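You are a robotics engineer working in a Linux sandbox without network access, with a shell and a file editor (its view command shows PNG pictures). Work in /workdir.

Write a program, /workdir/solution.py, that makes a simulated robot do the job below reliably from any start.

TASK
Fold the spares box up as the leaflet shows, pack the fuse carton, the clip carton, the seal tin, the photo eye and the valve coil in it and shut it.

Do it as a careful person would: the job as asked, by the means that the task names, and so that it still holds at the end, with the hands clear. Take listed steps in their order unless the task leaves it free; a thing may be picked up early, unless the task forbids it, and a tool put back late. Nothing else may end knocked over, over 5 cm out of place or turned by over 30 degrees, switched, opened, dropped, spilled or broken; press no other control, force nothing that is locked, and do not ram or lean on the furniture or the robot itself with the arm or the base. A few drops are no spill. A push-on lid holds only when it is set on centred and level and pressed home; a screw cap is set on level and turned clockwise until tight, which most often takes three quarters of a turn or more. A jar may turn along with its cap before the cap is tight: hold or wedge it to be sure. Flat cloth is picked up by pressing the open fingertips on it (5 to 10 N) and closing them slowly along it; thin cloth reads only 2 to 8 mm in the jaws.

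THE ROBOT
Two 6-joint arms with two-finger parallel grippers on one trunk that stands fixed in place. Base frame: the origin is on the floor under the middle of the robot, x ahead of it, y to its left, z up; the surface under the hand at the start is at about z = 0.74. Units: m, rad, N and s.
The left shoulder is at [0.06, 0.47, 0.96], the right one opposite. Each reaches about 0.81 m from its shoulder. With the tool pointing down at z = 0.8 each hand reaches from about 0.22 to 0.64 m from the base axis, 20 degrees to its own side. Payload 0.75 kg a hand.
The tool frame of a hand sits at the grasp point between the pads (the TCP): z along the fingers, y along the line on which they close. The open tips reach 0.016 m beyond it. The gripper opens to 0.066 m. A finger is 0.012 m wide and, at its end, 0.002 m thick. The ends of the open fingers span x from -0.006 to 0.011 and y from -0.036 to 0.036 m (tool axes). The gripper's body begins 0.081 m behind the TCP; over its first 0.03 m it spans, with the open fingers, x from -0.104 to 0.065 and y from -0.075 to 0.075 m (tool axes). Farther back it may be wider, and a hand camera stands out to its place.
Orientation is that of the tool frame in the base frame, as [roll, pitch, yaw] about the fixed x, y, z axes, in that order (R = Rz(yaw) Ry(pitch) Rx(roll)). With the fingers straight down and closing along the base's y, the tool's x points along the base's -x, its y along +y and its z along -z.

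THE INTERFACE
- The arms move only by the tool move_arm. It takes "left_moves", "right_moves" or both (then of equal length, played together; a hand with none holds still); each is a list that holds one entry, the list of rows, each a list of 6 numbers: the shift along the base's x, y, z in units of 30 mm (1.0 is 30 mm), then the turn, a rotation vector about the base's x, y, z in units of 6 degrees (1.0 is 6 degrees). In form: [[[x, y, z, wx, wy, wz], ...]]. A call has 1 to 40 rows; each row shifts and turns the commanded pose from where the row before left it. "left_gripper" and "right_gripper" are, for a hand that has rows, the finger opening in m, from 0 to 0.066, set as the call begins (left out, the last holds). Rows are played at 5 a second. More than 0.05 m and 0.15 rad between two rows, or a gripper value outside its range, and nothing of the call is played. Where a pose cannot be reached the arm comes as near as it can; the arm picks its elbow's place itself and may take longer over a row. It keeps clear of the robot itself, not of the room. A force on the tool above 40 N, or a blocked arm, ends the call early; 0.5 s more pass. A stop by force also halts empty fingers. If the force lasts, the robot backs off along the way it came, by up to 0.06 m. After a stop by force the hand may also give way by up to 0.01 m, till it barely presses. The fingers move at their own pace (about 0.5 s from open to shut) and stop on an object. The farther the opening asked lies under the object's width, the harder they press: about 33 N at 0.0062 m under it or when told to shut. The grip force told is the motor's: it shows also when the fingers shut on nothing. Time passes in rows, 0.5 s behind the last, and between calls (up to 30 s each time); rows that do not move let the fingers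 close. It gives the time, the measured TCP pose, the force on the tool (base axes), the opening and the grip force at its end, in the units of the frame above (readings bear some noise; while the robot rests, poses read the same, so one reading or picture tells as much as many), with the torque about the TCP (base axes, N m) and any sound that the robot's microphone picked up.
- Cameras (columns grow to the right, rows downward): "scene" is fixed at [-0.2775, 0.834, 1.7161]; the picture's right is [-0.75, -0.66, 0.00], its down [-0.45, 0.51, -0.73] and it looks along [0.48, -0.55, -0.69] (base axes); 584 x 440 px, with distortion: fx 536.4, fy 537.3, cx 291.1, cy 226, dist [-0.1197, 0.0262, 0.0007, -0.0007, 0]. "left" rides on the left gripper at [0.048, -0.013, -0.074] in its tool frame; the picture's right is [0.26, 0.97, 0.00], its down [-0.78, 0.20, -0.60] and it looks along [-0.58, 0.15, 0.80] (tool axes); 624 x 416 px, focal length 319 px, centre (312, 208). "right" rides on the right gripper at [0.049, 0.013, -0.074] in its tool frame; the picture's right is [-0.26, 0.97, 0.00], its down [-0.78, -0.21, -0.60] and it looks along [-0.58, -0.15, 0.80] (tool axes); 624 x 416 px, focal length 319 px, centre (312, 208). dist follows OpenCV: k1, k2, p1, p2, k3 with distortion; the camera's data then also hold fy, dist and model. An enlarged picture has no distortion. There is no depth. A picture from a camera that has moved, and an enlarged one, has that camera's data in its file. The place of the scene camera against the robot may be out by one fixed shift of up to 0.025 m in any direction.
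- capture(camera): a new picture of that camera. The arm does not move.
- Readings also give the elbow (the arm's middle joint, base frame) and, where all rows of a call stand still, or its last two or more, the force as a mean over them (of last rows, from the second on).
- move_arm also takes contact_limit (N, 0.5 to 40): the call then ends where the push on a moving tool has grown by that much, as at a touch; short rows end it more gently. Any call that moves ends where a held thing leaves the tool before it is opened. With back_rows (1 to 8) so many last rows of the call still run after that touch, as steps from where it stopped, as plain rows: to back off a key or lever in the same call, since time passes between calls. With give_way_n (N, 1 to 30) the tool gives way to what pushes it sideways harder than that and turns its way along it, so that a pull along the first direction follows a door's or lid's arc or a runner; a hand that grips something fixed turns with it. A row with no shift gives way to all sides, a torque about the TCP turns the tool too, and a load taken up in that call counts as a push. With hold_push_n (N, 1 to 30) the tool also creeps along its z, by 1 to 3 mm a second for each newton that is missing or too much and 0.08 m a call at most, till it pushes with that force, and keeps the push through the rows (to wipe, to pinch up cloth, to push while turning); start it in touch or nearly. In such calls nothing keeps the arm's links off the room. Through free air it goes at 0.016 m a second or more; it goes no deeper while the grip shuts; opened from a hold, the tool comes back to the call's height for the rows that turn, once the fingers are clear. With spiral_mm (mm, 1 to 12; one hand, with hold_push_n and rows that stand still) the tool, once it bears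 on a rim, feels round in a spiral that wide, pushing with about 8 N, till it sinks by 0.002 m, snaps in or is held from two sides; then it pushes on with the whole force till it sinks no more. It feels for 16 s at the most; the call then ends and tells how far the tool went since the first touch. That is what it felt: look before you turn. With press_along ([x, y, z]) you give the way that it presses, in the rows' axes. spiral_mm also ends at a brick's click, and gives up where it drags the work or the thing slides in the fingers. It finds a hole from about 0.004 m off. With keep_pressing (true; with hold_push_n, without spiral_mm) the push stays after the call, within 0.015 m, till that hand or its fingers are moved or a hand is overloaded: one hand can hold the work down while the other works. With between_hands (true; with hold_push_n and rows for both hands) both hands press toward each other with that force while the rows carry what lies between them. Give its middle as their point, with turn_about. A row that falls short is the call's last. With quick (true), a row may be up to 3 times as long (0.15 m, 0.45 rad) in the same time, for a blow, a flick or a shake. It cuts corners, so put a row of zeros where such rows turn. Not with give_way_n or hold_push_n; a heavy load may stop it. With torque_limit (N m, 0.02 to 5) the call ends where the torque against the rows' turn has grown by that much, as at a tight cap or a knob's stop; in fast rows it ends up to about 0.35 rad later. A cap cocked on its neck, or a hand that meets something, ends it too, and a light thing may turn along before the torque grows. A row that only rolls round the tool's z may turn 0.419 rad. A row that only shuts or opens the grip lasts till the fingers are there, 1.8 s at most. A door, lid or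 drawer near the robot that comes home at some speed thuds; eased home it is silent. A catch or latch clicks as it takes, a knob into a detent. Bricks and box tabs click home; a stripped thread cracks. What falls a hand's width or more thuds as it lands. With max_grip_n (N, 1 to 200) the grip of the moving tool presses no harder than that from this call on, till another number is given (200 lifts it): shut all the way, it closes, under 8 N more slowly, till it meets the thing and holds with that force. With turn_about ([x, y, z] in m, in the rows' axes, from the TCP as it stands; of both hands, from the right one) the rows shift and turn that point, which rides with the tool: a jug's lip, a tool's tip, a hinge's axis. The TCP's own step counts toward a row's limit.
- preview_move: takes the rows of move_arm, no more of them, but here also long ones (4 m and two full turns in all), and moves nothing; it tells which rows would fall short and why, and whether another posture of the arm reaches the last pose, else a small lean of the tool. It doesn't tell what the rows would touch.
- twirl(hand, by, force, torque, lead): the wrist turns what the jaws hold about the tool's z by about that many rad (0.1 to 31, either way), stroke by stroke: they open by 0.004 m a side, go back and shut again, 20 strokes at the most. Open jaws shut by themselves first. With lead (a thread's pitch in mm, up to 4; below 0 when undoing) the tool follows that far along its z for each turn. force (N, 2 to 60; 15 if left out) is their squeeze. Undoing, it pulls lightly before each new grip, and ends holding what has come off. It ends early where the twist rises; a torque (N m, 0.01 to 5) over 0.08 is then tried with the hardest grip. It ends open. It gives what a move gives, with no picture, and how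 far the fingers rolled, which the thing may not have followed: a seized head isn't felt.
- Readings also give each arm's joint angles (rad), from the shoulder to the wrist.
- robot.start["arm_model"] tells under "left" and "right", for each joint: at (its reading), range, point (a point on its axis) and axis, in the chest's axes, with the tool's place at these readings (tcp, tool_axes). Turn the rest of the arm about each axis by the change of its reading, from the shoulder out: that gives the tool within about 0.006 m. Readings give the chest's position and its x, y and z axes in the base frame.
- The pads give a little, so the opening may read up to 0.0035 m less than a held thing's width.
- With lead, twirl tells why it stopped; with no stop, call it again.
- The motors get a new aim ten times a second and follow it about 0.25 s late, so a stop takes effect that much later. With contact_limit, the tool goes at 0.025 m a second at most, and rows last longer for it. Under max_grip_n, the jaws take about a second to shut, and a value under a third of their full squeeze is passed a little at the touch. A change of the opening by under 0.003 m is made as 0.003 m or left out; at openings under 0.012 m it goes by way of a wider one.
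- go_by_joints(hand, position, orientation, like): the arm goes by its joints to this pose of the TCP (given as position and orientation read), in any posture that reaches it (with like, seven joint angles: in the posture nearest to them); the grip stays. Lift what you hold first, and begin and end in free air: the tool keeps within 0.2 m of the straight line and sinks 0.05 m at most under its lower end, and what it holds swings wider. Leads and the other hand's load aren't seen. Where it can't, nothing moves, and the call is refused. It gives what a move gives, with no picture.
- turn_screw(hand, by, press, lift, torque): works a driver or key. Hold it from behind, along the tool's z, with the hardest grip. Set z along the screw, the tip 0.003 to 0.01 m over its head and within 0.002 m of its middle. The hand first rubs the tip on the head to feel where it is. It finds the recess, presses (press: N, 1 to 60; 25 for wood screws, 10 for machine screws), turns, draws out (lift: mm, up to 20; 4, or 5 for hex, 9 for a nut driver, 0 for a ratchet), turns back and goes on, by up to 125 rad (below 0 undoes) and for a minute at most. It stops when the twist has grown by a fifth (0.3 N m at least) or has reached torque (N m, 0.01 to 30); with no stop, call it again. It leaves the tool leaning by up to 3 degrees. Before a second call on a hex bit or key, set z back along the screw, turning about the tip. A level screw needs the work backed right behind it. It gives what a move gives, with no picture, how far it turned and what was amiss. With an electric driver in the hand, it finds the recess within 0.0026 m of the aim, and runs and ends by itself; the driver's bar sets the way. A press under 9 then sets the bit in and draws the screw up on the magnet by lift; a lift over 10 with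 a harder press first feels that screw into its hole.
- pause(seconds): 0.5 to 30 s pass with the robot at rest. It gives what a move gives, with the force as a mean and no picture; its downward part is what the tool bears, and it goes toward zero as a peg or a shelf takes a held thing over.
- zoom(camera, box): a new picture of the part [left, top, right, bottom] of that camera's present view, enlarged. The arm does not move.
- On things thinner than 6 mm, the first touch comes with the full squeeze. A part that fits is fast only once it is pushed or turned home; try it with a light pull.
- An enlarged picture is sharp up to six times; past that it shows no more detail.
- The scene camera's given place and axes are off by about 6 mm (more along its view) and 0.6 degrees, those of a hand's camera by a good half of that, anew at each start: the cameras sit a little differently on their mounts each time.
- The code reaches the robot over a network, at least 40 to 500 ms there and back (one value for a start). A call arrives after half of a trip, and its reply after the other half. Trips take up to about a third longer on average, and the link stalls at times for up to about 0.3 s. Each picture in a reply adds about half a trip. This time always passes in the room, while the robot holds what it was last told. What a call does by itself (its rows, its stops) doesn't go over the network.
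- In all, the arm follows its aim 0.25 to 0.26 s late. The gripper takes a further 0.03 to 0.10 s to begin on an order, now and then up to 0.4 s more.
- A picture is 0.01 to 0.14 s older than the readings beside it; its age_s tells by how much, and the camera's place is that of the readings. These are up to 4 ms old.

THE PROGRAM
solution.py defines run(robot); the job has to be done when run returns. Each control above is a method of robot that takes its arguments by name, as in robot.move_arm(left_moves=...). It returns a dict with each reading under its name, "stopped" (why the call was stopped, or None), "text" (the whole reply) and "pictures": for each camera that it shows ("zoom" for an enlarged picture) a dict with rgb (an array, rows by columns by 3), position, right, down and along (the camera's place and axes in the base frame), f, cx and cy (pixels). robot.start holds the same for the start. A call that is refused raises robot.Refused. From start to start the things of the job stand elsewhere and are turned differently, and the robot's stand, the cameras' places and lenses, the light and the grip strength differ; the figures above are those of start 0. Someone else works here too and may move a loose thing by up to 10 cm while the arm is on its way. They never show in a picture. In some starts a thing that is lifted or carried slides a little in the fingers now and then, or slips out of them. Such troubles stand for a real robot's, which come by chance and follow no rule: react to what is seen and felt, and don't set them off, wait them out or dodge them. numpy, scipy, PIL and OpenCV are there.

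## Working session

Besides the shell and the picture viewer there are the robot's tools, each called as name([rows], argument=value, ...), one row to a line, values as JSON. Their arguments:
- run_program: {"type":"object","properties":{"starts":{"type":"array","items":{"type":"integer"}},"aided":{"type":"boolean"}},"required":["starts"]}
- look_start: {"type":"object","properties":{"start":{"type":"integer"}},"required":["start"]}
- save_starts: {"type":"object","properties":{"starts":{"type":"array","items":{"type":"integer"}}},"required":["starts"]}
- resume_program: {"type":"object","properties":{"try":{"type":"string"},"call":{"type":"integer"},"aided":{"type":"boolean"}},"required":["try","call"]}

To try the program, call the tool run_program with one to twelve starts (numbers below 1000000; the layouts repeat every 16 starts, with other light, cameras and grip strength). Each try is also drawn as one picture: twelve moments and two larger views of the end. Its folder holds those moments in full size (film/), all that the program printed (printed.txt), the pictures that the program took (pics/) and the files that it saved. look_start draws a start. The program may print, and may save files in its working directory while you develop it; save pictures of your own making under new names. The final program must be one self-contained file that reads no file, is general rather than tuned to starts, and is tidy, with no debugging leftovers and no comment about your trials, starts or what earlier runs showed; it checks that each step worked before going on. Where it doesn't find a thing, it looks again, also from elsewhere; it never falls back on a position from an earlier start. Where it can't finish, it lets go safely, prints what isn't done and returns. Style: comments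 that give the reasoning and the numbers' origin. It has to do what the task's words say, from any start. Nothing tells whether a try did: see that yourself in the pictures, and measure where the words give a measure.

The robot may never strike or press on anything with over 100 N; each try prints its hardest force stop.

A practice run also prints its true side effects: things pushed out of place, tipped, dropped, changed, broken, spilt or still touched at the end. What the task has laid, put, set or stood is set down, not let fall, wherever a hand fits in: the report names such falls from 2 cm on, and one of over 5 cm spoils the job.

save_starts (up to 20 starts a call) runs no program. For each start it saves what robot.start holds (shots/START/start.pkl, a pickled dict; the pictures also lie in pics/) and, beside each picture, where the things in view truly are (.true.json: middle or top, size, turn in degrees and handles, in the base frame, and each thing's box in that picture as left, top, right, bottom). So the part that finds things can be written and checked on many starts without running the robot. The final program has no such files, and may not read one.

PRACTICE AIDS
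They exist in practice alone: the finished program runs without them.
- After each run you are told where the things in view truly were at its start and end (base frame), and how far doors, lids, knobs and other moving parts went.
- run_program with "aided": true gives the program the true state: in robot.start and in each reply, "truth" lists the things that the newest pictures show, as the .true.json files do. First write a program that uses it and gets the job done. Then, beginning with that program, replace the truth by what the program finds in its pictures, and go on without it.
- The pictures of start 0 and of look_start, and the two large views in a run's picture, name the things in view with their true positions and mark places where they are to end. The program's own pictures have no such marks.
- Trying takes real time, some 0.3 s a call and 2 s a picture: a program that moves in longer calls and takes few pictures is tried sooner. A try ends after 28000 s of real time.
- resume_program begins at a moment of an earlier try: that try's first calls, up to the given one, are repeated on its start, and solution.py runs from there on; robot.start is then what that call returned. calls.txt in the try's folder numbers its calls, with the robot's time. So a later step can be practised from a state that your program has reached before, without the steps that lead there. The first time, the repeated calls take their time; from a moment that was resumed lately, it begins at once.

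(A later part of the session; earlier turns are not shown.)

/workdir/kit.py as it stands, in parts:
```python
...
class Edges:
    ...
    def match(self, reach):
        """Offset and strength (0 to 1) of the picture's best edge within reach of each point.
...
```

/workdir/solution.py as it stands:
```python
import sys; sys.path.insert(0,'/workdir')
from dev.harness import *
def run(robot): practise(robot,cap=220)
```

```bash
cd /workdir && cat dev/harness.py dev/lg.sh dev/sol.sh
```

```text
"""practice harness: solution.py = 'from dev.harness import *; def run(robot): practise(robot, ...)'"""
import sys,os,pickle,time,traceback,gzip; sys.path.insert(0,'/workdir')
import numpy as np, kit
from kit import *
np.set_printoptions(linewidth=220,suppress=True,legacy='1.25')
S=dict(bench=None,n=0,last={},shown={},oracle=False,gauge=np.zeros(3),seen=0,scene=True,step='')
class Counter:
    def __init__(s,robot): s._r=robot; s.start=robot.start; s.Refused=robot.Refused
    def __getattr__(s,k):
        f=getattr(s._r,k)
        def g(**kw):
            if S['n']>S.get('cap',1e9): S['cap']=1e9; raise RuntimeError('call cap')
            S['n']+=1; r=f(**kw); S['last']=r; log_call(k,kw,r); return r
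        return g
def log(*a):
    with open('log.txt','a') as f: print(*a,file=f)
def truth(r=None): return {t['name'].replace('spares box ','').replace('spares box','base'):t for t in (r or S['last']).get('truth',[])}
def true_name(n,hand):
    for u,w in ((NEAR,'near'),(FAR,'far')):
        if n.startswith(w): return ('left' if u*hand<0 else 'right')+n[len(w):].replace('wing','lid wing')
    return 'lid flap' if n=='flap' else n
def true_angles(hand,t): return {n:t[true_name(n,hand)]['now'] for n in HINGES if true_name(n,hand) in t}
def true_place(box,t):
    A=[];B=[]
    for n,p in (('front wall',(0,-END_Y)),('back wall',(0,END_Y)),('near side',(-SIDE_X,0)),('far side',(SIDE_X,0))):
        if true_name(n,box.hand) in t: A.append((p[0]*box.hand,p[1])); B.append(1000*np.array(t[true_name(n,box.hand)]['pivot'][:2]))
    if len(A)<2: return None
    A=np.array(A);B=np.array(B); a=A-A.mean(0); b=B-B.mean(0)
    y=np.arctan2((a[:,0]*b[:,1]-a[:,1]*b[:,0]).sum(),(a*b).sum()); y=box.place[2]+wrapped(y-box.place[2])
    return np.r_[B.mean(0)-rotation(y*UP)[:2,:2]@A.mean(0),y]
def short(n): return ''.join(w[0] for w in n.split()) if ' ' in n else n
def log_call(kind,kw,r):
    b=S['bench']
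    if b is None or kind in('capture','zoom'): return
    st=[f.name+':%d'%f.lineno for f in traceback.extract_stack() if f.filename.endswith('kit.py') and f.name not in('send','order','play','note','go','squeeze','pause','until','step','<lambda>','settle')]
    if kind=='pause' and st and st[-1].startswith('photo'): return
    out='%d %.0fs %s'%(S['n'],r.get('clock',0),'>'.join(st[-2:]))+(' pause' if kind=='pause' else '')
    for a in b.arms:
        if a.name+'_moves' in kw:
            a.read(r); T=a.tool(); tips=apply(T,[low_corner(T[:3,:3])+k*a.width/2*Y for k in ((1,-1) if a.width>3 else (0,))])
            if b.box: tips=apply(inverse(b.box.frame()),tips)
            out+=' | %s %s e%.1f w%.0f/%.0f F%s'%(a.name[0],tips.ravel().round().astype(int).tolist(),length(difference(T,a.aimed())[:3]),a.width,r.get(a.name+'_grip_force',0),a.force.round().astype(int).tolist())
    if b.box:
        t=truth(r); now={short(n):round(v) for n,v in true_angles(b.box.hand,t).items()}
        if 'base' in t: now['B']=(*(np.array(t['base']['centre'])*1000).round().astype(int).tolist(),int(t['base']['yaw']),t['base']['tilt'])
        out+=' '+' '.join('%s=%s'%(k,v) for k,v in now.items() if S['shown'].get(k,0)!=v); S['shown'].update(now)
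    log(out.replace(', ',','),r.get('heard') or '',('STOP '+r['stopped'][:70]) if r.get('stopped') else '')
def scene(b):
    t=truth()
    if S['scene'] and 'truth' in S['last']: t={**t,**truth(b.robot.capture(camera='scene'))}
    return t
def zoom(b,p=(0,0,30),size=200):
    pic=S['scene_pic']; C=np.stack([pic['right'],pic['down'],pic['along']],1); c=C.T@((b.box.point(p)+TABLE_HEIGHT*UP)/1000-pic['position'])
    u,v=pic['f']*c[:2]/c[2]+(pic['cx'],pic['cy']); h=size/1000*pic['f']/c[2]
    b.robot.zoom(camera='scene',box=[int(max(0,u-h)),int(max(0,v-h*.75)),int(min(583,u+h)),int(min(439,v+h*.75))])
def dump(kind,**d):
    S['seen']+=1; os.makedirs('data',exist_ok=True); pickle.dump(d,open('data/%03d_%s.pkl'%(S['n'],kind),'wb'))
_init=View.__init__
def init(s,picture,arm,tint=None):
    _init(s,picture,arm,tint); s.raw=dict(picture=picture,camera=s.camera,tint=s.tint,arm=arm.name,q=s.q,errors=arm.errors); s.t=truth(); s.n=S['n']
    if type(S['robot']).__name__!='Fake': dump('view',raw=s.raw,truth=s.t,gauge=S['gauge'],step=S['step'],box=S['bench'].box)
View.__init__=init
_mb=kit.measure_box
def mb(view,box,unsure=()):
    if type(S['robot']).__name__=='Fake': return box
    found=_mb(view,box,unsure); t=scene(S['bench']); true=None
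    if t:
        p=true_place(box,t); true=box.changed(true_angles(box.hand,t),None if p is None else p+S['gauge'])
    dump('box',view=view.n,box=box,unsure=list(unsure),true=true,found=found)
    f=found or box; names=[n for n in HINGES if n in unsure or (true and abs(f.angles[n]-true.angles[n])>3)]
    log('  SEE',view.n,'ok' if found else 'NONE',(f.place*[1,1,57.3]).round(1),'err',((f.place-true.place)*[1,1,57.3]).round(1) if true else '',' '.join('%s %.0f'%(n,f.angles[n])+('(%.0f)'%true.angles[n] if true else '') for n in names))
    if S['oracle'] and true:
        true.angles={n:(v if abs(v)>0.8 else 0.0) for n,v in true.angles.items()}; return true
    return found
kit.measure_box=mb
_mp=kit.measure_part
def mp(view,part):
    if type(S['robot']).__name__=='Fake': return S['robot'].part(view,part)
    lie=_mp(view,part); t=view.t.get(part.name)
    if lie:
        e=''
        if t: e='err %s yaw %.0f'%((lie.pose[:2,3]-1000*np.array(t['centre'][:2])-S['gauge'][:2]).round(1),np.degrees(wrapped(2*(np.arctan2(lie.pose[1,0],lie.pose[0,0])-np.radians(t['yaw'])))/2))
        log('  PART',view.n,part.name,lie.pose[:2,3].round(),lie.size if lie.size!=part.size else '',e)
    return lie
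kit.measure_part=mp
_sb=kit.sight_blank
def sb(view,box):
    if type(S['robot']).__name__=='Fake': return Sighting(view.arm,view.q,inverse(on_table(*S['robot'].place))@view.camera,np.eye(6)*1e-8,1-abs(box.hand-Box(S['robot'].place).hand)/2)
    s=_sb(view,box); log('  BLANK',view.n,'share %.2f'%s.share,box.place.round(2)); return s
kit.sight_blank=sb
_tr=Trouble.__init__
def tri(s,*a):
    _tr(s,*a); log('  TROUBLE',a,[f.name+':%d'%f.lineno for f in traceback.extract_stack() if f.filename.endswith('kit.py')][-4:])
Trouble.__init__=tri
_see=Bench.see
def see(b,*a,**k):
    _see(b,*a,**k)
    if type(S['robot']).__name__!='Fake': checkpoint(b,'c%d'%S['n'],quiet=True)
Bench.see=see
def checkpoint(b,name,quiet=False):
    rb=b.robot; b.robot=None; pickle.dump((b,{k:S[k] for k in('n','gauge','scene_pic','shown')}),open('%s.ckpt'%name,'wb')); b.robot=rb; quiet or log('CKPT',name,'call',S['n'])
def begin(robot,resume=None,oracle=False,scene=True):
    S.update(robot=robot,oracle=oracle,scene=scene)
    if resume:
        b,d=pickle.load(open('/workdir/runs/%s/%s.ckpt'%resume,'rb')); S.update(d); b.robot=Counter(robot)
    else: b=Bench(Counter(robot)); S['scene_pic']={k:v for k,v in robot.start['pictures']['scene'].items() if k!='rgb'}
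    S['bench']=b
    if type(robot).__name__=='Fake': robot.adopt(b)
    return b
def practise(robot,resume=None,first=0,last=99,oracle=False,scene=True,skip=(),cap=200):
    b=begin(robot,resume,oracle,scene); done=[]; T0=time.time()
    for k,(what,step,*args) in enumerate(STEPS):
        if k<first or k>last or k in skip: continue
        log('=====',k,what); S['step']=what; n=S['n']; S['cap']=n+cap; t0=time.time()
        try: step(b,*args)
        except Trouble as t:
            print('FAILED',k,what,t); break
        except Exception:
            print('CRASH',k,what,traceback.format_exc()[-700:]); break
        if k==0 and 'truth' in S['last']:
            p=true_place(b.box,globals()['scene'](b)); S['gauge']=b.box.place-p; log('gauge',S['gauge'].round(3),[a.errors.round(3) for a in b.arms])
        checkpoint(b,k+1); done.append('%d:%d'%(k,S['n']-n))
    S['cap']=1e9; print('real %.0f s'%(time.time()-T0),'calls',' '.join(done),'total',S['n'])
    if last==99:
        b.let_go()
        for a in b.arms: b.park(a)
        b.pause(10)
    if b.box: zoom(b)
    return b
#!/bin/bash
# dev/lg.sh RUN from to : compact log between call numbers
f=$(ls -d /workdir/runs/$1*|head -1)/log.txt
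awk -v a=$2 -v b=$3 '{ if ($1 ~ /^[0-9]+$/) n=$1+0; else if ($1=="SEE") n=$2+0; if (n>=a && n<=b) print }' $f | grep -v "PART" | sed -E 's/ [0-9]+s [a-z_]+:[0-9]+>/ /; s/:[0-9]+//; s/ \| / /; s/ +$//; s/STOP stopped in row/STOP/' | cut -c1-${4:-170}
#!/bin/bash
# dev/sol.sh "args of practise"
cd /workdir; python build.py dev
cat > solution.py <<F
import sys; sys.path.insert(0,'/workdir')
from dev.harness import *
def run(robot): practise(robot,$1)
F
```

```bash
cd /workdir && grep -n "=====" runs/066_start0/log.txt; grep "SEE\|TROUBLE\|STOP" runs/066_start0/log.txt | tail -30 | cut -c1-200
```

```text
1:===== 0 find the blank
46:===== 1 clear the work area
112:===== 2 fold up the far side
195:===== 3 fold up the near side
236:===== 4 turn in the near back ear
265:===== 5 turn in the far back ear
280:===== 6 turn in the near front ear
305:===== 7 turn in the far front ear
319:===== 8 raise and lock the front wall
  SEE 224 ok [365.1 -35.5  -4.4] err [-0.5  0.3  0.2] far side 87(87) far back ear 0(-11)
  SEE 236 ok [403.2 -40.6  -5. ] err [-0.4 -0.8  0.3] far back ear 0(-11)
  SEE 260 ok [404.6 -40.2  -4.6] err [-0.5 -1.2  0.2] near side 14(14) far back ear 0(-11)
  SEE 269 ok [405.7 -40.3  -4.5] err [-0.4 -1.9  0. ] near side 90(88) near back ear 0(-22) far back ear 0(-11)
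  SEE 280 ok [364.   32.9  -7.3] err [-0.6  2.   0.2] near front ear 0(-22) near back ear 0(-22) far front ear 0(-11)
  SEE 286 ok [349.8  33.3  -8.3] err [-0.3  1.4  0.1] near front ear 0(-22) near back ear 0(-22) far front ear 0(-11)
  SEE 302 ok [348.   34.5  -8.3] err [-1.1  1.8  0.2] near side 90(89) near front ear 0(-22) near back ear 85(88) far front ear 0(-11)
  SEE 317 ok [347.6  33.5  -7.9] err [-0.3  0.6  0.3] near front ear 0(-22) near back ear 85(88) far side 88(87) far front ear 0(-11) far back ear 84(85)
  SEE 329 ok [377.  -54.5  -7.6] err [-1.1 -1.8  0.3] near back ear 85(88)
  SEE 344 ok [376.5 -55.8  -7. ] err [-0.6 -0.7  0. ] near side 88(87) near front ear 87(89)
  SEE 358 ok [376.6 -55.6  -7.1] err [-0.5 -0.2  0.2] far side 88(87) far front ear 86(90)
  SEE 367 ok [380.9 -21.   -6.8] err [-0.9 -0.4  0.4] far front ear 86(90)
  SEE 394 ok [381.7 -18.6  -6.5] err [-0.9  0.2  0.2] front wall -0(-0) wall top 8(4) inner wall 12(4) far front ear 86(90)
  SEE 420 ok [381.4 -19.2  -6.5] err [-1.2 -0.9  0.2] front wall 51(52) wall top 17(23) inner wall 21(23) near front ear 87(90) far front ear 86(90)
429 827s roll_front:1539>roll_to:1528 | r [-2,-54,45,-2,-84,39] e6.7 w31/0 F[1,2,2] fw=88 wt=10 iw=113  STOP stopped in row 3 (right hand): the held thing left the tool; the comma
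434 833s roll_front:1539>roll_to:1528 | r [-2,-54,23,-1,-83,27] e2.2 w29/6 F[3,3,3] wt=15 ns=88 B=(387,-16,741,-6,0)  STOP stopped in row 3 (right hand): the held thing left the tool; the comma
  SEE 493 ok [387.6 -15.5  -6.9] err [-0.2 -0.5  0.1] front wall 52(52) wall top 56(52) inner wall 66(79) near front ear 87(90) far front ear 86(90)
503 940s roll_front:1539>roll_to:1528 | r [4,-63,48,3,-87,52] e30.7 w24/5 F[2,3,5] fw=46 wt=41 iw=82 nfe=90 ffe=91  STOP stopped in row 2 (right hand): the force on the tool passed its limit 
513 954s roll_front:1547>roll_to:1528 | r [0,-48,48,0,-81,53] e18.1 w33/0 F[-5,-7,2] fw=45 wt=40 iw=82 ns=89 nfe=94 ffe=95 B=(405,-6,741,-1,0)  STOP stopped in row 4 (right hand): the force on the too
516 958s roll_front:1547>roll_to:1528 | r [1,-46,59,1,-76,56] e12.0 w30/0 F[-4,-6,1] fw=51 wt=36 ns=89 nfe=93 ffe=94 B=(405,-7,741,-1,0)  STOP stopped in row 3 (right hand): the force on the tool pass
518 960s roll_front:1547>roll_to:1528 | r [3,-38,64,3,-82,56] e12.8 w44/0 F[-4,-5,2] fw=48 wt=38 iw=81 ffe=91 B=(406,-5,741,-1,0)  STOP stopped in row 4 (right hand): the force on the tool passed its 
520 962s roll_front:1539>roll_to:1528 | r [3,-43,61,3,-75,54] e12.5 w33/0 F[-3,-5,2] fw=52 iw=84 ns=90 nfe=93 ffe=94  STOP stopped in row 4 (right hand): the force on the tool passed its limit 
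522 964s roll_front:1539>roll_to:1528 | r [4,-44,59,4,-73,55] e15.3 w29/2 F[1,0,7] fw=53 nfe=97 ffe=98 B=(407,-5,741,0,0)  STOP stopped in row 3 (right hand): the force on the tool passed its limit 
524 966s roll_front:1539>roll_to:1528 | r [4,-40,59,4,-74,54] e24.7 w34/2 F[2,1,8] fw=52 nfe=98  STOP stopped in row 3 (right hand): the force on the tool passed its limit 
526 969s roll_front:1539>roll_to:1528 | r [5,-40,59,5,-70,55] e34.9 w30/2 F[2,2,7] fw=54 nfe=110 ffe=110  STOP stopped in row 3 (right hand): the force on the tool passed its limit 
529 974s roll_front:1539>roll_to:1528 | r [5,-41,57,5,-65,55] e39.4 w24/2 F[2,3,6] fw=56 nfe=104 ffe=106  STOP stopped in row 4 (right hand): the force on the tool passed its limit 
538 984s roll_front:1547>roll_to:1528 | r [1,-11,52,2,-40,52] e50.6 w29/0 F[-1,0,4] fw=71 wt=31 iw=86 ffe=114 B=(407,-5,741,0,0)  STOP stopped in row 7 (right hand): the force on the tool passed its l
  SEE 566 ok [403.1  -9.   -0.5] err [ 0.2 -0.5  0.2] front wall 11(15) wall top 46(52) inner wall 45(52) near front ear 86(90) far front ear 86(90)
  SEE 572 ok [362.  -28.4  -1.4] err [-0.4  0.4  0.3] front wall 13(17) near front ear 86(90) far front ear 86(90)
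  SEE 578 ok [368.1 -23.2  -1.3] err [-0.1  0.4  0.2] front wall 13(17) near front ear 86(90) far front ear 86(90)
```

```bash
cd /workdir && grep "CKPT" runs/066_start13/log.txt | tr '\n' ';'; echo; grep "CKPT" runs/066_start8/log.txt | tr '\n' ';'; echo;  grep "CKPT" runs/066_start0/log.txt | tr '\n' ';'
```

```text
CKPT 1 call 61;CKPT 2 call 139;CKPT 3 call 297;CKPT 4 call 371;CKPT 5 call 427;CKPT 6 call 444;CKPT 7 call 471;CKPT 8 call 485;CKPT 9 call 576;CKPT 10 call 639;CKPT 11 call 682;CKPT 12 call 727;CKPT 13 call 742;CKPT 14 call 778;CKPT 15 call 811;CKPT 16 call 846;CKPT 17 call 879;CKPT 18 call 913;CKPT 19 call 960;CKPT 20 call 993;
CKPT 1 call 63;CKPT 2 call 147;CKPT 3 call 239;CKPT 4 call 289;CKPT 5 call 331;CKPT 6 call 344;CKPT 7 call 367;CKPT 8 call 382;
CKPT 1 call 63;CKPT 2 call 130;CKPT 3 call 225;CKPT 4 call 270;CKPT 5 call 303;CKPT 6 call 318;CKPT 7 call 345;CKPT 8 call 359;
```

```bash
cd /workdir && dev/lg.sh 066_start0 394 493 190
```

```text
  SEE 394 ok [381.7 -18.6  -6.5] err [-0.9  0.2  0.2] front wall -0(-0) wall top 8(4) inner wall 12(4) far front ear 86(90)
396 travel r [-2,-154,49,-2,-207,11] e8.4 w66/0 F[-4,-2,2]
397 raise_front r [-1,-147,55,0,-199,15] e1.5 w66/0 F[-3,-2,3]
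398 raise_front r [-2,-132,49,-2,-184,9] e3.4 w66/0 F[-4,-2,4]
399 raise_front r [0,-130,50,-1,-182,10] e1.1 w66/0 F[-5,-2,2]
400 raise_front r [-2,-116,84,-2,-168,43] e2.7 w66/0 F[1,-1,-6] fw=13 wt=6 iw=30
401 raise_front pause
402 raise_front r [-2,-89,105,-2,-145,70] e3.7 w66/1 F[1,-1,-6] fw=29 wt=9 iw=36
403 raise_front pause fw=30 iw=35 B=(385,-16,741,-6,0)
404 raise_front r [-2,-53,113,-2,-115,88] e3.7 w66/1 F[-4,-6,1] fw=51 iw=37
405 raise_front pause
406 raise_front r [-2,-26,106,-2,-90,90] e4.1 w66/0 F[-4,-7,3] fw=62 wt=12 iw=44
407 raise_front pause fw=63
408 raise_front r [-3,-10,96,-2,-75,87] e3.7 w66/1 F[-4,-6,4] fw=74
409 raise_front pause
410 raise_front r [-4,-1,90,-2,-65,81] e4.0 w66/0 F[-4,-7,5] fw=83 wt=11
411 raise_front pause
412 raise_front r [-5,6,84,-3,-59,75] e4.4 w66/0 F[-5,-5,7] fw=90 wt=12 iw=45 nfe=90
413 raise_front pause wt=13 iw=46
414 raise_front r [-5,10,78,-3,-55,68] e4.8 w66/0 F[-3,-4,7] wt=14 iw=63
415 raise_front pause iw=64
416 raise_front pause iw=65
417 raise_front r [0,-71,105,0,-130,77] e3.3 w66/0 F[5,5,-2] fw=52 wt=2 iw=36
418 travel r [-22,-199,227,43,-189,218] e2.6 w66/0 F[-5,-4,-2]
  SEE 420 ok [381.4 -19.2  -6.5] err [-1.2 -0.9  0.2] front wall 51(52) wall top 17(23) inner wall 21(23) near front ear 87(90) far front ear 86(90)
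422 travel r [-7,-149,66,-8,-178,34] e13.9 w44/0 F[-3,-2,2]
423 roll_front r [-1,-142,74,-1,-170,41] e1.9 w44/0 F[-4,-1,2]
424 arc r [3,-64,91,3,-92,58] e3.2 w44/0 F[-4,-4,3] fw=82 wt=4 iw=44
425 roll_to r [2,-50,90,2,-89,43] e2.8 w61/0 F[-2,-3,4] fw=84 wt=6 iw=53
426 roll_to r [2,-44,80,2,-85,36] e2.0 w61/1 F[-3,-3,4] fw=85 wt=9 iw=62
427 roll_to r [1,-39,73,1,-85,39] e2.5 w58/2 F[1,0,0] fw=90 wt=10 iw=65
428 roll_to r [1,-44,57,1,-85,39] e3.0 w44/1 F[-2,-4,5] wt=12 iw=87
429 roll_to r [-2,-54,45,-2,-84,39] e6.7 w31/0 F[1,2,2] fw=88 wt=10 iw=113  STOP 3 (right hand): the held thing left the tool; the comma
430 roll_to l [0,53,3] e4.9 w0/26 F[-4,5,18] iw=112 B=(385,-17,741,-6,0)
431 roll_to r [-2,-51,51,-1,-82,44] e1.9 w32/3 F[-3,-5,-1] fw=90 wt=7 iw=104 B=(386,-17,741,-6,0)
432 roll_to r [-3,-55,37,-3,-84,37] e8.2 w29/0 F[-2,-4,4] fw=88 wt=10 iw=125 nfe=89 ffe=89
433 roll_to r [-4,-50,24,-3,-84,27] e8.2 w34/1 F[-3,-5,3] fw=90 wt=9 iw=133 nfe=90 ffe=90
434 roll_to r [-2,-54,23,-1,-83,27] e2.2 w29/6 F[3,3,3] wt=15 ns=88 B=(387,-16,741,-6,0)  STOP 3 (right hand): the held thing left the tool; the comma
435 roll_to l [3,53,4] e4.2 w0/26 F[-2,2,12]
436 roll_to r [-1,-55,22,-1,-83,26] e1.3 w29/6 F[-9,-12,12] wt=16
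437 roll_front pause wt=17
438 roll_to r [0,-59,20,0,-83,24] e2.4 w25/9 F[-8,-11,13] wt=25 iw=131 B=(388,-16,741,-6,0)
439 lock_tabs r [2,-65,22,2,-81,24] e2.2 w16/30 F[-1,-3,7] fw=91 wt=38 iw=129 B=(389,-15,741,-6,0)
440 lock_tabs r [2,-68,22,2,-81,23] e1.9 w13/20 F[1,1,7] fw=90 wt=46 iw=126 ns=89
441 lock_tabs r [2,-71,22,2,-79,22] e1.6 w8/27 F[1,1,4] fw=91 wt=56 iw=123 B=(389,-15,741,-5,0)
442 lock_tabs r [2,-72,22,2,-80,22] e1.9 w8/17 F[1,0,2] fw=90 wt=58 iw=121
443 lock_tabs r [2,-71,21,2,-79,22] e1.0 w8/18 F[-8,-12,14] wt=59 iw=120
444 lock_tabs r [2,-71,20,2,-80,22] e3.6 w9/17 F[-9,-12,17] wt=60
445 lock_tabs r [4,-70,20,4,-81,21] e6.4 w10/18 F[-12,-15,21] B=(390,-14,741,-5,0)
446 lock_tabs r [5,-70,18,5,-82,21] e8.8 w12/18 F[-12,-16,25] B=(391,-14,741,-5,0)
447 relax r [5,-70,18,6,-82,21] e0.4 w12/18 F[-6,-8,13]
448 roll_to r [-2,-52,13,-1,-81,16] e9.3 w30/1 F[7,8,1] fw=89 wt=45 iw=112
449 roll_to r [-2,-49,26,-2,-83,29] e5.8 w34/1 F[5,7,-3] fw=87 wt=41 iw=104 nfe=89 ffe=89
450 roll_to r [0,-56,43,0,-83,42] e2.1 w27/2 F[4,6,-4] fw=86 wt=38 iw=95 nfe=90
451 roll_to r [0,-54,51,0,-86,44] e2.9 w33/1 F[4,4,-3] fw=82 wt=34 iw=83
452 roll_to r [2,-42,62,2,-84,44] e3.0 w45/1 F[5,3,-4] fw=84 wt=33 iw=79
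453 roll_to r [1,-56,49,0,-87,43] e5.1 w32/0 F[-2,-4,4] fw=80 wt=36 iw=86
454 roll_to r [1,-57,42,0,-87,41] e4.9 w29/1 F[-2,-4,6] fw=84 wt=37 iw=99 nfe=89
455 roll_to r [-4,-51,28,-3,-84,31] e4.9 w33/1 F[-5,-4,4] fw=86 wt=40 iw=104
456 roll_to r [-2,-53,27,-2,-80,30] e5.6 w28/1 F[-6,-7,4] fw=90 wt=42 iw=108 nfe=90 ffe=90
457 roll_front pause
458 roll_to r [0,-59,19,-1,-83,23] e2.4 w24/0 F[-4,-4,2] wt=46 iw=115
459 lock_tabs r [1,-69,21,1,-78,23] e2.3 w9/33 F[5,5,0] fw=91 wt=57 iw=122 B=(393,-12,741,-5,0)
460 lock_tabs r [1,-68,21,1,-78,22] e2.0 w9/18 F[4,3,-3] fw=90 wt=59 iw=121
461 lock_tabs r [1,-69,21,1,-79,22] e3.1 w10/17 F[-6,-9,5] wt=60 iw=120
462 lock_tabs r [2,-68,20,2,-80,23] e5.7 w12/17 F[-7,-10,12]
463 lock_tabs r [2,-68,19,2,-82,22] e7.8 w14/19 F[-10,-14,14]
464 lock_tabs r [2,-68,17,3,-83,22] e10.0 w16/18 F[-8,-12,17]
465 relax r [2,-68,18,3,-83,23] e1.1 w16/18 F[-5,-6,0] B=(393,-12,742,-5,0)
466 roll_to r [-1,-53,19,0,-82,22] e3.1 w29/1 F[6,8,-4] fw=89 wt=47 iw=112 B=(393,-12,741,-5,0)
467 roll_to r [-2,-48,29,-2,-81,31] e3.7 w33/1 F[6,8,-3] fw=87 wt=43 iw=101 ffe=89
468 roll_to r [0,-55,45,0,-82,44] e0.4 w27/1 F[4,7,-2] fw=84 wt=39 iw=92
469 roll_to r [2,-54,51,2,-85,45] e3.0 w32/0 F[4,4,-3] fw=79 wt=36 iw=85 ffe=88
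470 roll_to r [2,-46,59,2,-88,42] e3.6 w44/0 F[6,4,-2] fw=75 wt=34 iw=79
471 roll_to r [1,-56,49,1,-88,42] e5.9 w33/2 F[0,-2,6] fw=78 wt=36 iw=88 ns=90 nfe=89 ffe=89
472 roll_to r [0,-56,45,0,-85,43] e2.1 w30/1 F[0,-1,12] fw=82 wt=30 iw=100 nfe=90 ffe=90
473 roll_to r [2,-53,46,2,-87,45] e14.0 w34/0 F[-2,-2,1] fw=80 wt=33 iw=94 nfe=89 ffe=89
474 roll_to r [-1,-54,39,-1,-84,38] e15.9 w30/1 F[-2,-3,5] fw=85 wt=37 iw=100
475 roll_front pause wt=38 iw=101
476 roll_to r [-3,-59,38,-3,-82,41] e20.2 w23/1 F[-4,-3,4] fw=88 wt=42 iw=106 ns=89 nfe=90 B=(393,-13,741,-5,0)
477 lock_tabs r [-1,-69,39,-1,-78,40] e2.3 w9/34 F[3,4,0] fw=91 wt=52 iw=124 ffe=90 B=(393,-12,741,-5,0)
478 lock_tabs r [-1,-68,39,-1,-78,40] e2.3 w10/18 F[3,6,-2] fw=90 wt=54 iw=122
479 lock_tabs r [-2,-68,40,-2,-78,41] e2.9 w10/18 F[-5,-6,0] wt=56 B=(393,-13,741,-5,0)
480 lock_tabs r [-2,-69,39,-2,-79,41] e5.6 w10/17 F[-5,-6,4] wt=58 iw=121
481 lock_tabs r [-3,-69,38,-3,-79,41] e8.2 w10/18 F[-5,-7,6] wt=59 iw=120
482 lock_tabs r [-3,-70,38,-3,-80,41] e11.2 w11/17 F[-4,-7,7] wt=60 ns=90
483 relax r [-5,-71,38,-5,-81,41] e2.0 w11/17 F[7,13,-3] B=(391,-14,741,-6,0)
484 roll_to r [-1,-54,22,-2,-83,25] e1.7 w29/0 F[5,8,-1] fw=88 wt=45 iw=108 ns=89 ffe=89
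485 roll_to r [0,-49,28,1,-82,30] e4.1 w34/0 F[6,8,-2] fw=87 wt=43 iw=101
486 roll_to r [2,-55,41,3,-83,40] e4.9 w28/2 F[5,6,-5] fw=86 wt=39 iw=98
487 roll_to r [3,-49,49,3,-80,42] e4.7 w32/1 F[5,3,-2] fw=88 wt=35 iw=82
488 roll_to r [1,-37,60,1,-78,41] e5.7 w45/3 F[5,-2,-2] fw=90 wt=34 iw=79 ffe=90
489 arc r [-22,-67,94,-23,-88,54] e47.8 w44/0 F[4,2,-4] fw=78 B=(390,-12,741,-7,0)
490 travel r [13,-143,152,14,-167,114] e27.1 w44/0 F[4,3,-3] fw=52 B=(390,-13,741,-7,0)
491 travel r [20,-154,258,86,-155,258] e53.7 w66/0 F[-6,-4,-2]
  SEE 493 ok [387.6 -15.5  -6.9] err [-0.2 -0.5  0.1] front wall 52(52) wall top 56(52) inner wall 66(79) near front ear 87(90) far front ear 86(90)
```

```bash
cd /workdir && dev/lg.sh 066_start13 520 576 190
```

```text
520 pinch r [0,-119,19,0,-185,18] e5.5 w66/0 F[5,5,-4]
521 travel r [-20,-213,230,45,-206,221] e7.6 w66/0 F[-6,-3,-2]
  SEE 523 ok [384.  -18.1  -4.7] err [0.3 0.3 0.1] front wall -0(-0) wall top 5(4) inner wall 9(4)
525 travel r [-8,-157,45,-9,-211,6] e12.2 w66/0 F[-4,-2,2]
526 raise_front r [1,-148,51,1,-200,10] e2.3 w66/0 F[-4,-2,4]
527 raise_front r [-1,-149,49,-1,-201,8] e1.1 w66/0 F[1,1,1]
528 raise_front r [0,-132,44,0,-184,3] e0.9 w66/0 F[-4,-3,3]
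529 raise_front r [0,-115,82,0,-167,41] e3.1 w66/0 F[1,-1,-6] fw=15 wt=7 iw=22 B=(392,-19,741,-5,0)
530 raise_front pause iw=23 B=(392,-20,741,-5,0)
531 raise_front r [2,-90,103,2,-146,69] e4.1 w66/0 F[-2,-3,-4] fw=34 wt=9 iw=25
532 raise_front pause fw=35
533 raise_front r [3,-50,111,3,-111,87] e5.5 w66/0 F[-5,-6,2] fw=60 wt=8 iw=24
534 raise_front pause
535 raise_front r [4,-26,104,4,-90,89] e6.8 w66/0 F[-5,-7,1] fw=74
536 raise_front pause fw=75
537 raise_front r [5,-12,93,5,-77,84] e7.8 w66/0 F[-5,-7,1] fw=85 wt=7 iw=22 ffe=89
538 raise_front pause fw=86
539 raise_front r [6,-3,87,6,-68,78] e8.0 w66/0 F[-6,-8,5] fw=90 wt=11 iw=27 ffe=90
540 raise_front pause
541 raise_front r [5,4,81,5,-62,73] e6.1 w66/0 F[-7,-8,7] wt=25 iw=32 nfe=91 ffe=91
542 raise_front pause wt=27
543 raise_front r [5,9,74,5,-57,65] e6.5 w66/0 F[-5,-6,8] wt=45 ffe=93
544 raise_front pause wt=47
545 raise_front pause wt=49
546 raise_front r [6,-73,103,6,-133,77] e7.7 w66/0 F[6,4,-3] fw=52 wt=26 iw=16 nfe=90 ffe=88
547 travel r [-17,-197,223,48,-191,214] e6.9 w66/0 F[-6,-3,-2]
  SEE 549 ok [385.6 -19.2  -4.8] err [ 1.4 -0.1  0.1] front wall 51(52) wall top 22(23) inner wall 22(23)
551 travel r [-8,-141,73,-8,-174,36] e9.9 w50/0 F[-4,-2,2]
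552 roll_front r [-1,-137,78,-1,-170,40] e0.8 w50/0 F[-4,-1,3]
553 arc r [6,-63,87,6,-95,49] e6.3 w50/0 F[-4,-5,3] fw=83 wt=31 iw=18 ffe=89
554 roll_to r [4,-45,82,4,-88,36] e4.4 w63/1 F[-2,-3,4] fw=88 wt=39 iw=23
555 roll_to r [3,-41,71,2,-87,37] e3.4 w58/1 F[1,1,-1] fw=90 wt=46 iw=27 ffe=93
556 roll_to r [2,-44,57,2,-85,40] e2.9 w45/1 F[-2,-3,5] wt=62 iw=31 fs=86 ffe=95
557 roll_to r [1,-54,48,1,-86,42] e4.5 w32/1 F[-1,-3,5] fw=88 wt=81 iw=33 fs=88 ffe=92
558 roll_to r [2,-57,42,2,-87,41] e4.7 w29/1 F[-1,-3,7] wt=96 iw=32 fs=90 ffe=90
559 roll_to r [-1,-52,29,0,-85,32] e2.9 w34/0 F[-3,-4,7] wt=97 iw=42
560 roll_to r [1,-57,24,1,-85,28] e3.7 w28/4 F[-7,-8,7] fw=89 iw=54
561 roll_front pause fw=90
562 roll_to r [3,-61,24,3,-84,28] e6.7 w23/30 F[1,0,6] wt=96 iw=62 nfe=91 ffe=91 B=(393,-19,742,-4,0)  STOP 2 (right hand): the held thing left the tool; the comma
563 roll_to l [16,52,5] e4.8 w0/26 F[0,1,16] wt=93 iw=66 nfe=92 ffe=92
564 roll_to r [2,-61,24,2,-83,28] e6.5 w22/28 F[-3,-4,15] fw=91 wt=92 iw=67 B=(393,-19,741,-4,0)
565 lock_tabs r [2,-66,26,2,-82,27] e1.6 w16/29 F[0,0,2] fw=90 wt=75 iw=93 nfe=91 fs=89 ffe=91
566 lock_tabs r [3,-73,27,3,-82,27] e2.4 w8/28 F[4,3,5] wt=70 iw=110 nfe=90 fs=88 ffe=90
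567 lock_tabs r [3,-73,27,3,-82,27] e2.4 w9/18 F[2,2,3]
568 lock_tabs r [3,-73,26,3,-82,27] e2.8 w10/17 F[-8,-9,16] wt=76 iw=104 fs=89
569 lock_tabs r [3,-72,25,3,-82,27] e5.2 w10/18 F[-8,-12,18] wt=79 iw=101 B=(394,-19,741,-4,0) click, click
570 relax r [3,-73,25,3,-83,27] e0.8 w10/18 F[2,3,10]
571 roll_front r [2,-63,22,3,-93,27] e2.1 w30/0 F[2,2,2] iw=100
572 travel r [10,-144,96,7,-174,101] e6.4 w30/0 F[6,5,-3] ns=89
573 travel r [-23,-165,226,42,-159,217] e4.1 w66/0 F[-6,-4,-2]
  SEE 575 ok [386.6 -17.7  -4.5] err [ 0.9  0.5 -0.1] front wall 90(90) wall top 94(79) inner wall 94(100) far front ear 86(90)
CKPT 9 call 576
===== 9 crease the near wing
```

```bash
cd /workdir && cat > dev/fw.py <<'E'
import sys,re,glob
f=glob.glob('/workdir/runs/%s*/log.txt'%sys.argv[1])[0]
a,b=int(sys.argv[2]),int(sys.argv[3]); st={'fw':0,'wt':0,'iw':0}; last=None; out=[]
for l in open(f):
    m=re.match(r'(\d+) \d+s (\S+)',l)
    if not m: continue
    ch=False
    for k in st:
        x=re.search(r' %s=(-?\d+)'%k,l)
        if x: st[k]=int(x.group(1)); ch=True
    n=int(m.group(1)); fn=re.sub(r':\d+','',m.group(2)).split('>')[-1]
    if a<=n<=b and ch:
        out.append(('\n%d %s '%(n,fn) if fn!=last else '')+'%d/%d/%d'%(st['fw'],st['wt'],st['iw'])+(' CLICK' if 'click' in l else '')); last=fn
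print(' '.join(out))
E
python dev/fw.py 066_start0 359 420; python dev/fw.py 066_start13 485 550; python dev/fw.py 066_start8 382 480; python dev/fw.py 063_start2 406 520; python dev/fw.py 064_start2 406 560
```

```text
376 pinch 0/2/2 0/5/5 0/7/7 0/9/9 0/11/12 0/13/14 0/15/17 0/15/22 0/10/30 0/8/32 0/7/37 0/6/42 0/4/45 0/0/21 
400 raise_front 13/6/30 29/9/36 30/9/35 51/9/37 62/12/44 63/12/44 74/12/44 83/11/44 90/12/45 90/13/46 90/14/63 90/14/64 90/14/65 52/2/36

505 pinch 0/3/3 0/5/5 0/7/7 0/9/9 0/12/12 0/14/14 0/15/18 0/15/23 0/14/26 0/11/28 0/9/33 0/0/13 
529 raise_front 15/7/22 15/7/23 34/9/25 35/9/25 60/8/24 74/8/24 75/8/24 85/7/22 86/7/22 90/11/27 90/25/32 90/27/32 90/45/32 90/47/32 90/49/32 52/26/16

401 pinch 0/2/2 0/5/4 0/7/7 0/9/9 0/12/12 0/14/14 0/15/17 0/15/22 0/13/27 0/12/29 0/10/33 0/7/39 0/0/15 
425 raise_front 15/7/25 15/7/26 35/8/28 36/8/27 56/8/29 72/8/29 83/8/28 90/8/27 90/9/28 90/15/39 90/17/39 90/30/43 90/31/43 90/32/43 52/16/23 
449 arc 81/19/26 
450 roll_to 86/24/32 86/28/37 90/32/41 86/46/55 84/56/72 86/61/82 88/62/90 88/62/94 90/61/104 89/61/105 
462 lock_tabs 90/60/120 90/61/119 90/61/118 
469 roll_to 89/52/107 87/47/96 84/42/88 83/39/79 81/35/70 82/41/84 85/42/92 89/39/84 87/47/101 90/48/104

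423 pinch 0/2/2 0/5/4 0/7/7 0/9/9 0/11/11 0/13/14 0/15/16 0/15/21 0/13/26 0/12/27 0/10/32 0/9/36 0/0/14 
450 raise_front 15/7/24 36/8/25 59/8/25 75/8/25 86/7/25 87/7/24 90/10/28 90/11/29 91/22/36 91/23/36 91/35/37 91/36/37 91/37/37 52/19/19 
475 roll_front 89/22/21 90/31/28 91/38/34 91/51/37 91/62/39 91/63/52 90/60/77 90/60/91 90/61/103 90/61/105 90/61/119 89/51/108 
494 travel 52/34/70 52/39/83 
502 roll_front 53/39/83 75/39/72 74/39/73 
506 let_go 73/39/73 52/34/70 
510 travel 0/34/70 52/34/70

424 pinch 0/2/2 0/4/4 0/6/6 0/9/9 0/11/11 0/13/13 0/15/16 0/14/21 0/13/25 0/12/26 0/9/32 0/0/12 
447 raise_front 16/8/21 16/8/22 36/8/22 37/8/22 59/8/22 75/8/22 85/7/21 86/7/20 90/10/24 91/21/31 91/22/31 90/37/32 90/38/32 90/39/32 52/20/16 
472 arc 83/21/16 
473 roll_to 90/31/19 91/37/22 91/53/24 91/66/25 91/67/25 91/66/25 
480 roll_front 91/67/25 
481 roll_to 88/96/41 88/97/44 89/97/49 90/94/64 90/94/65 
489 lock_tabs 90/92/67 90/90/70 90/90/71 90/89/71 
499 roll_to 89/91/69 87/83/59 85/74/53 82/67/48 83/58/43 83/70/56 85/74/59 87/82/58 90/86/59 90/88/74 90/86/76 
512 lock_tabs 90/85/77 90/84/79 90/77/90 90/72/100 90/69/111 90/70/110 90/75/105 90/80/101 CLICK 
522 roll_front 90/79/100 
528 withdraw 0/79/100 
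530 travel 90/79/100 0/79/100
```

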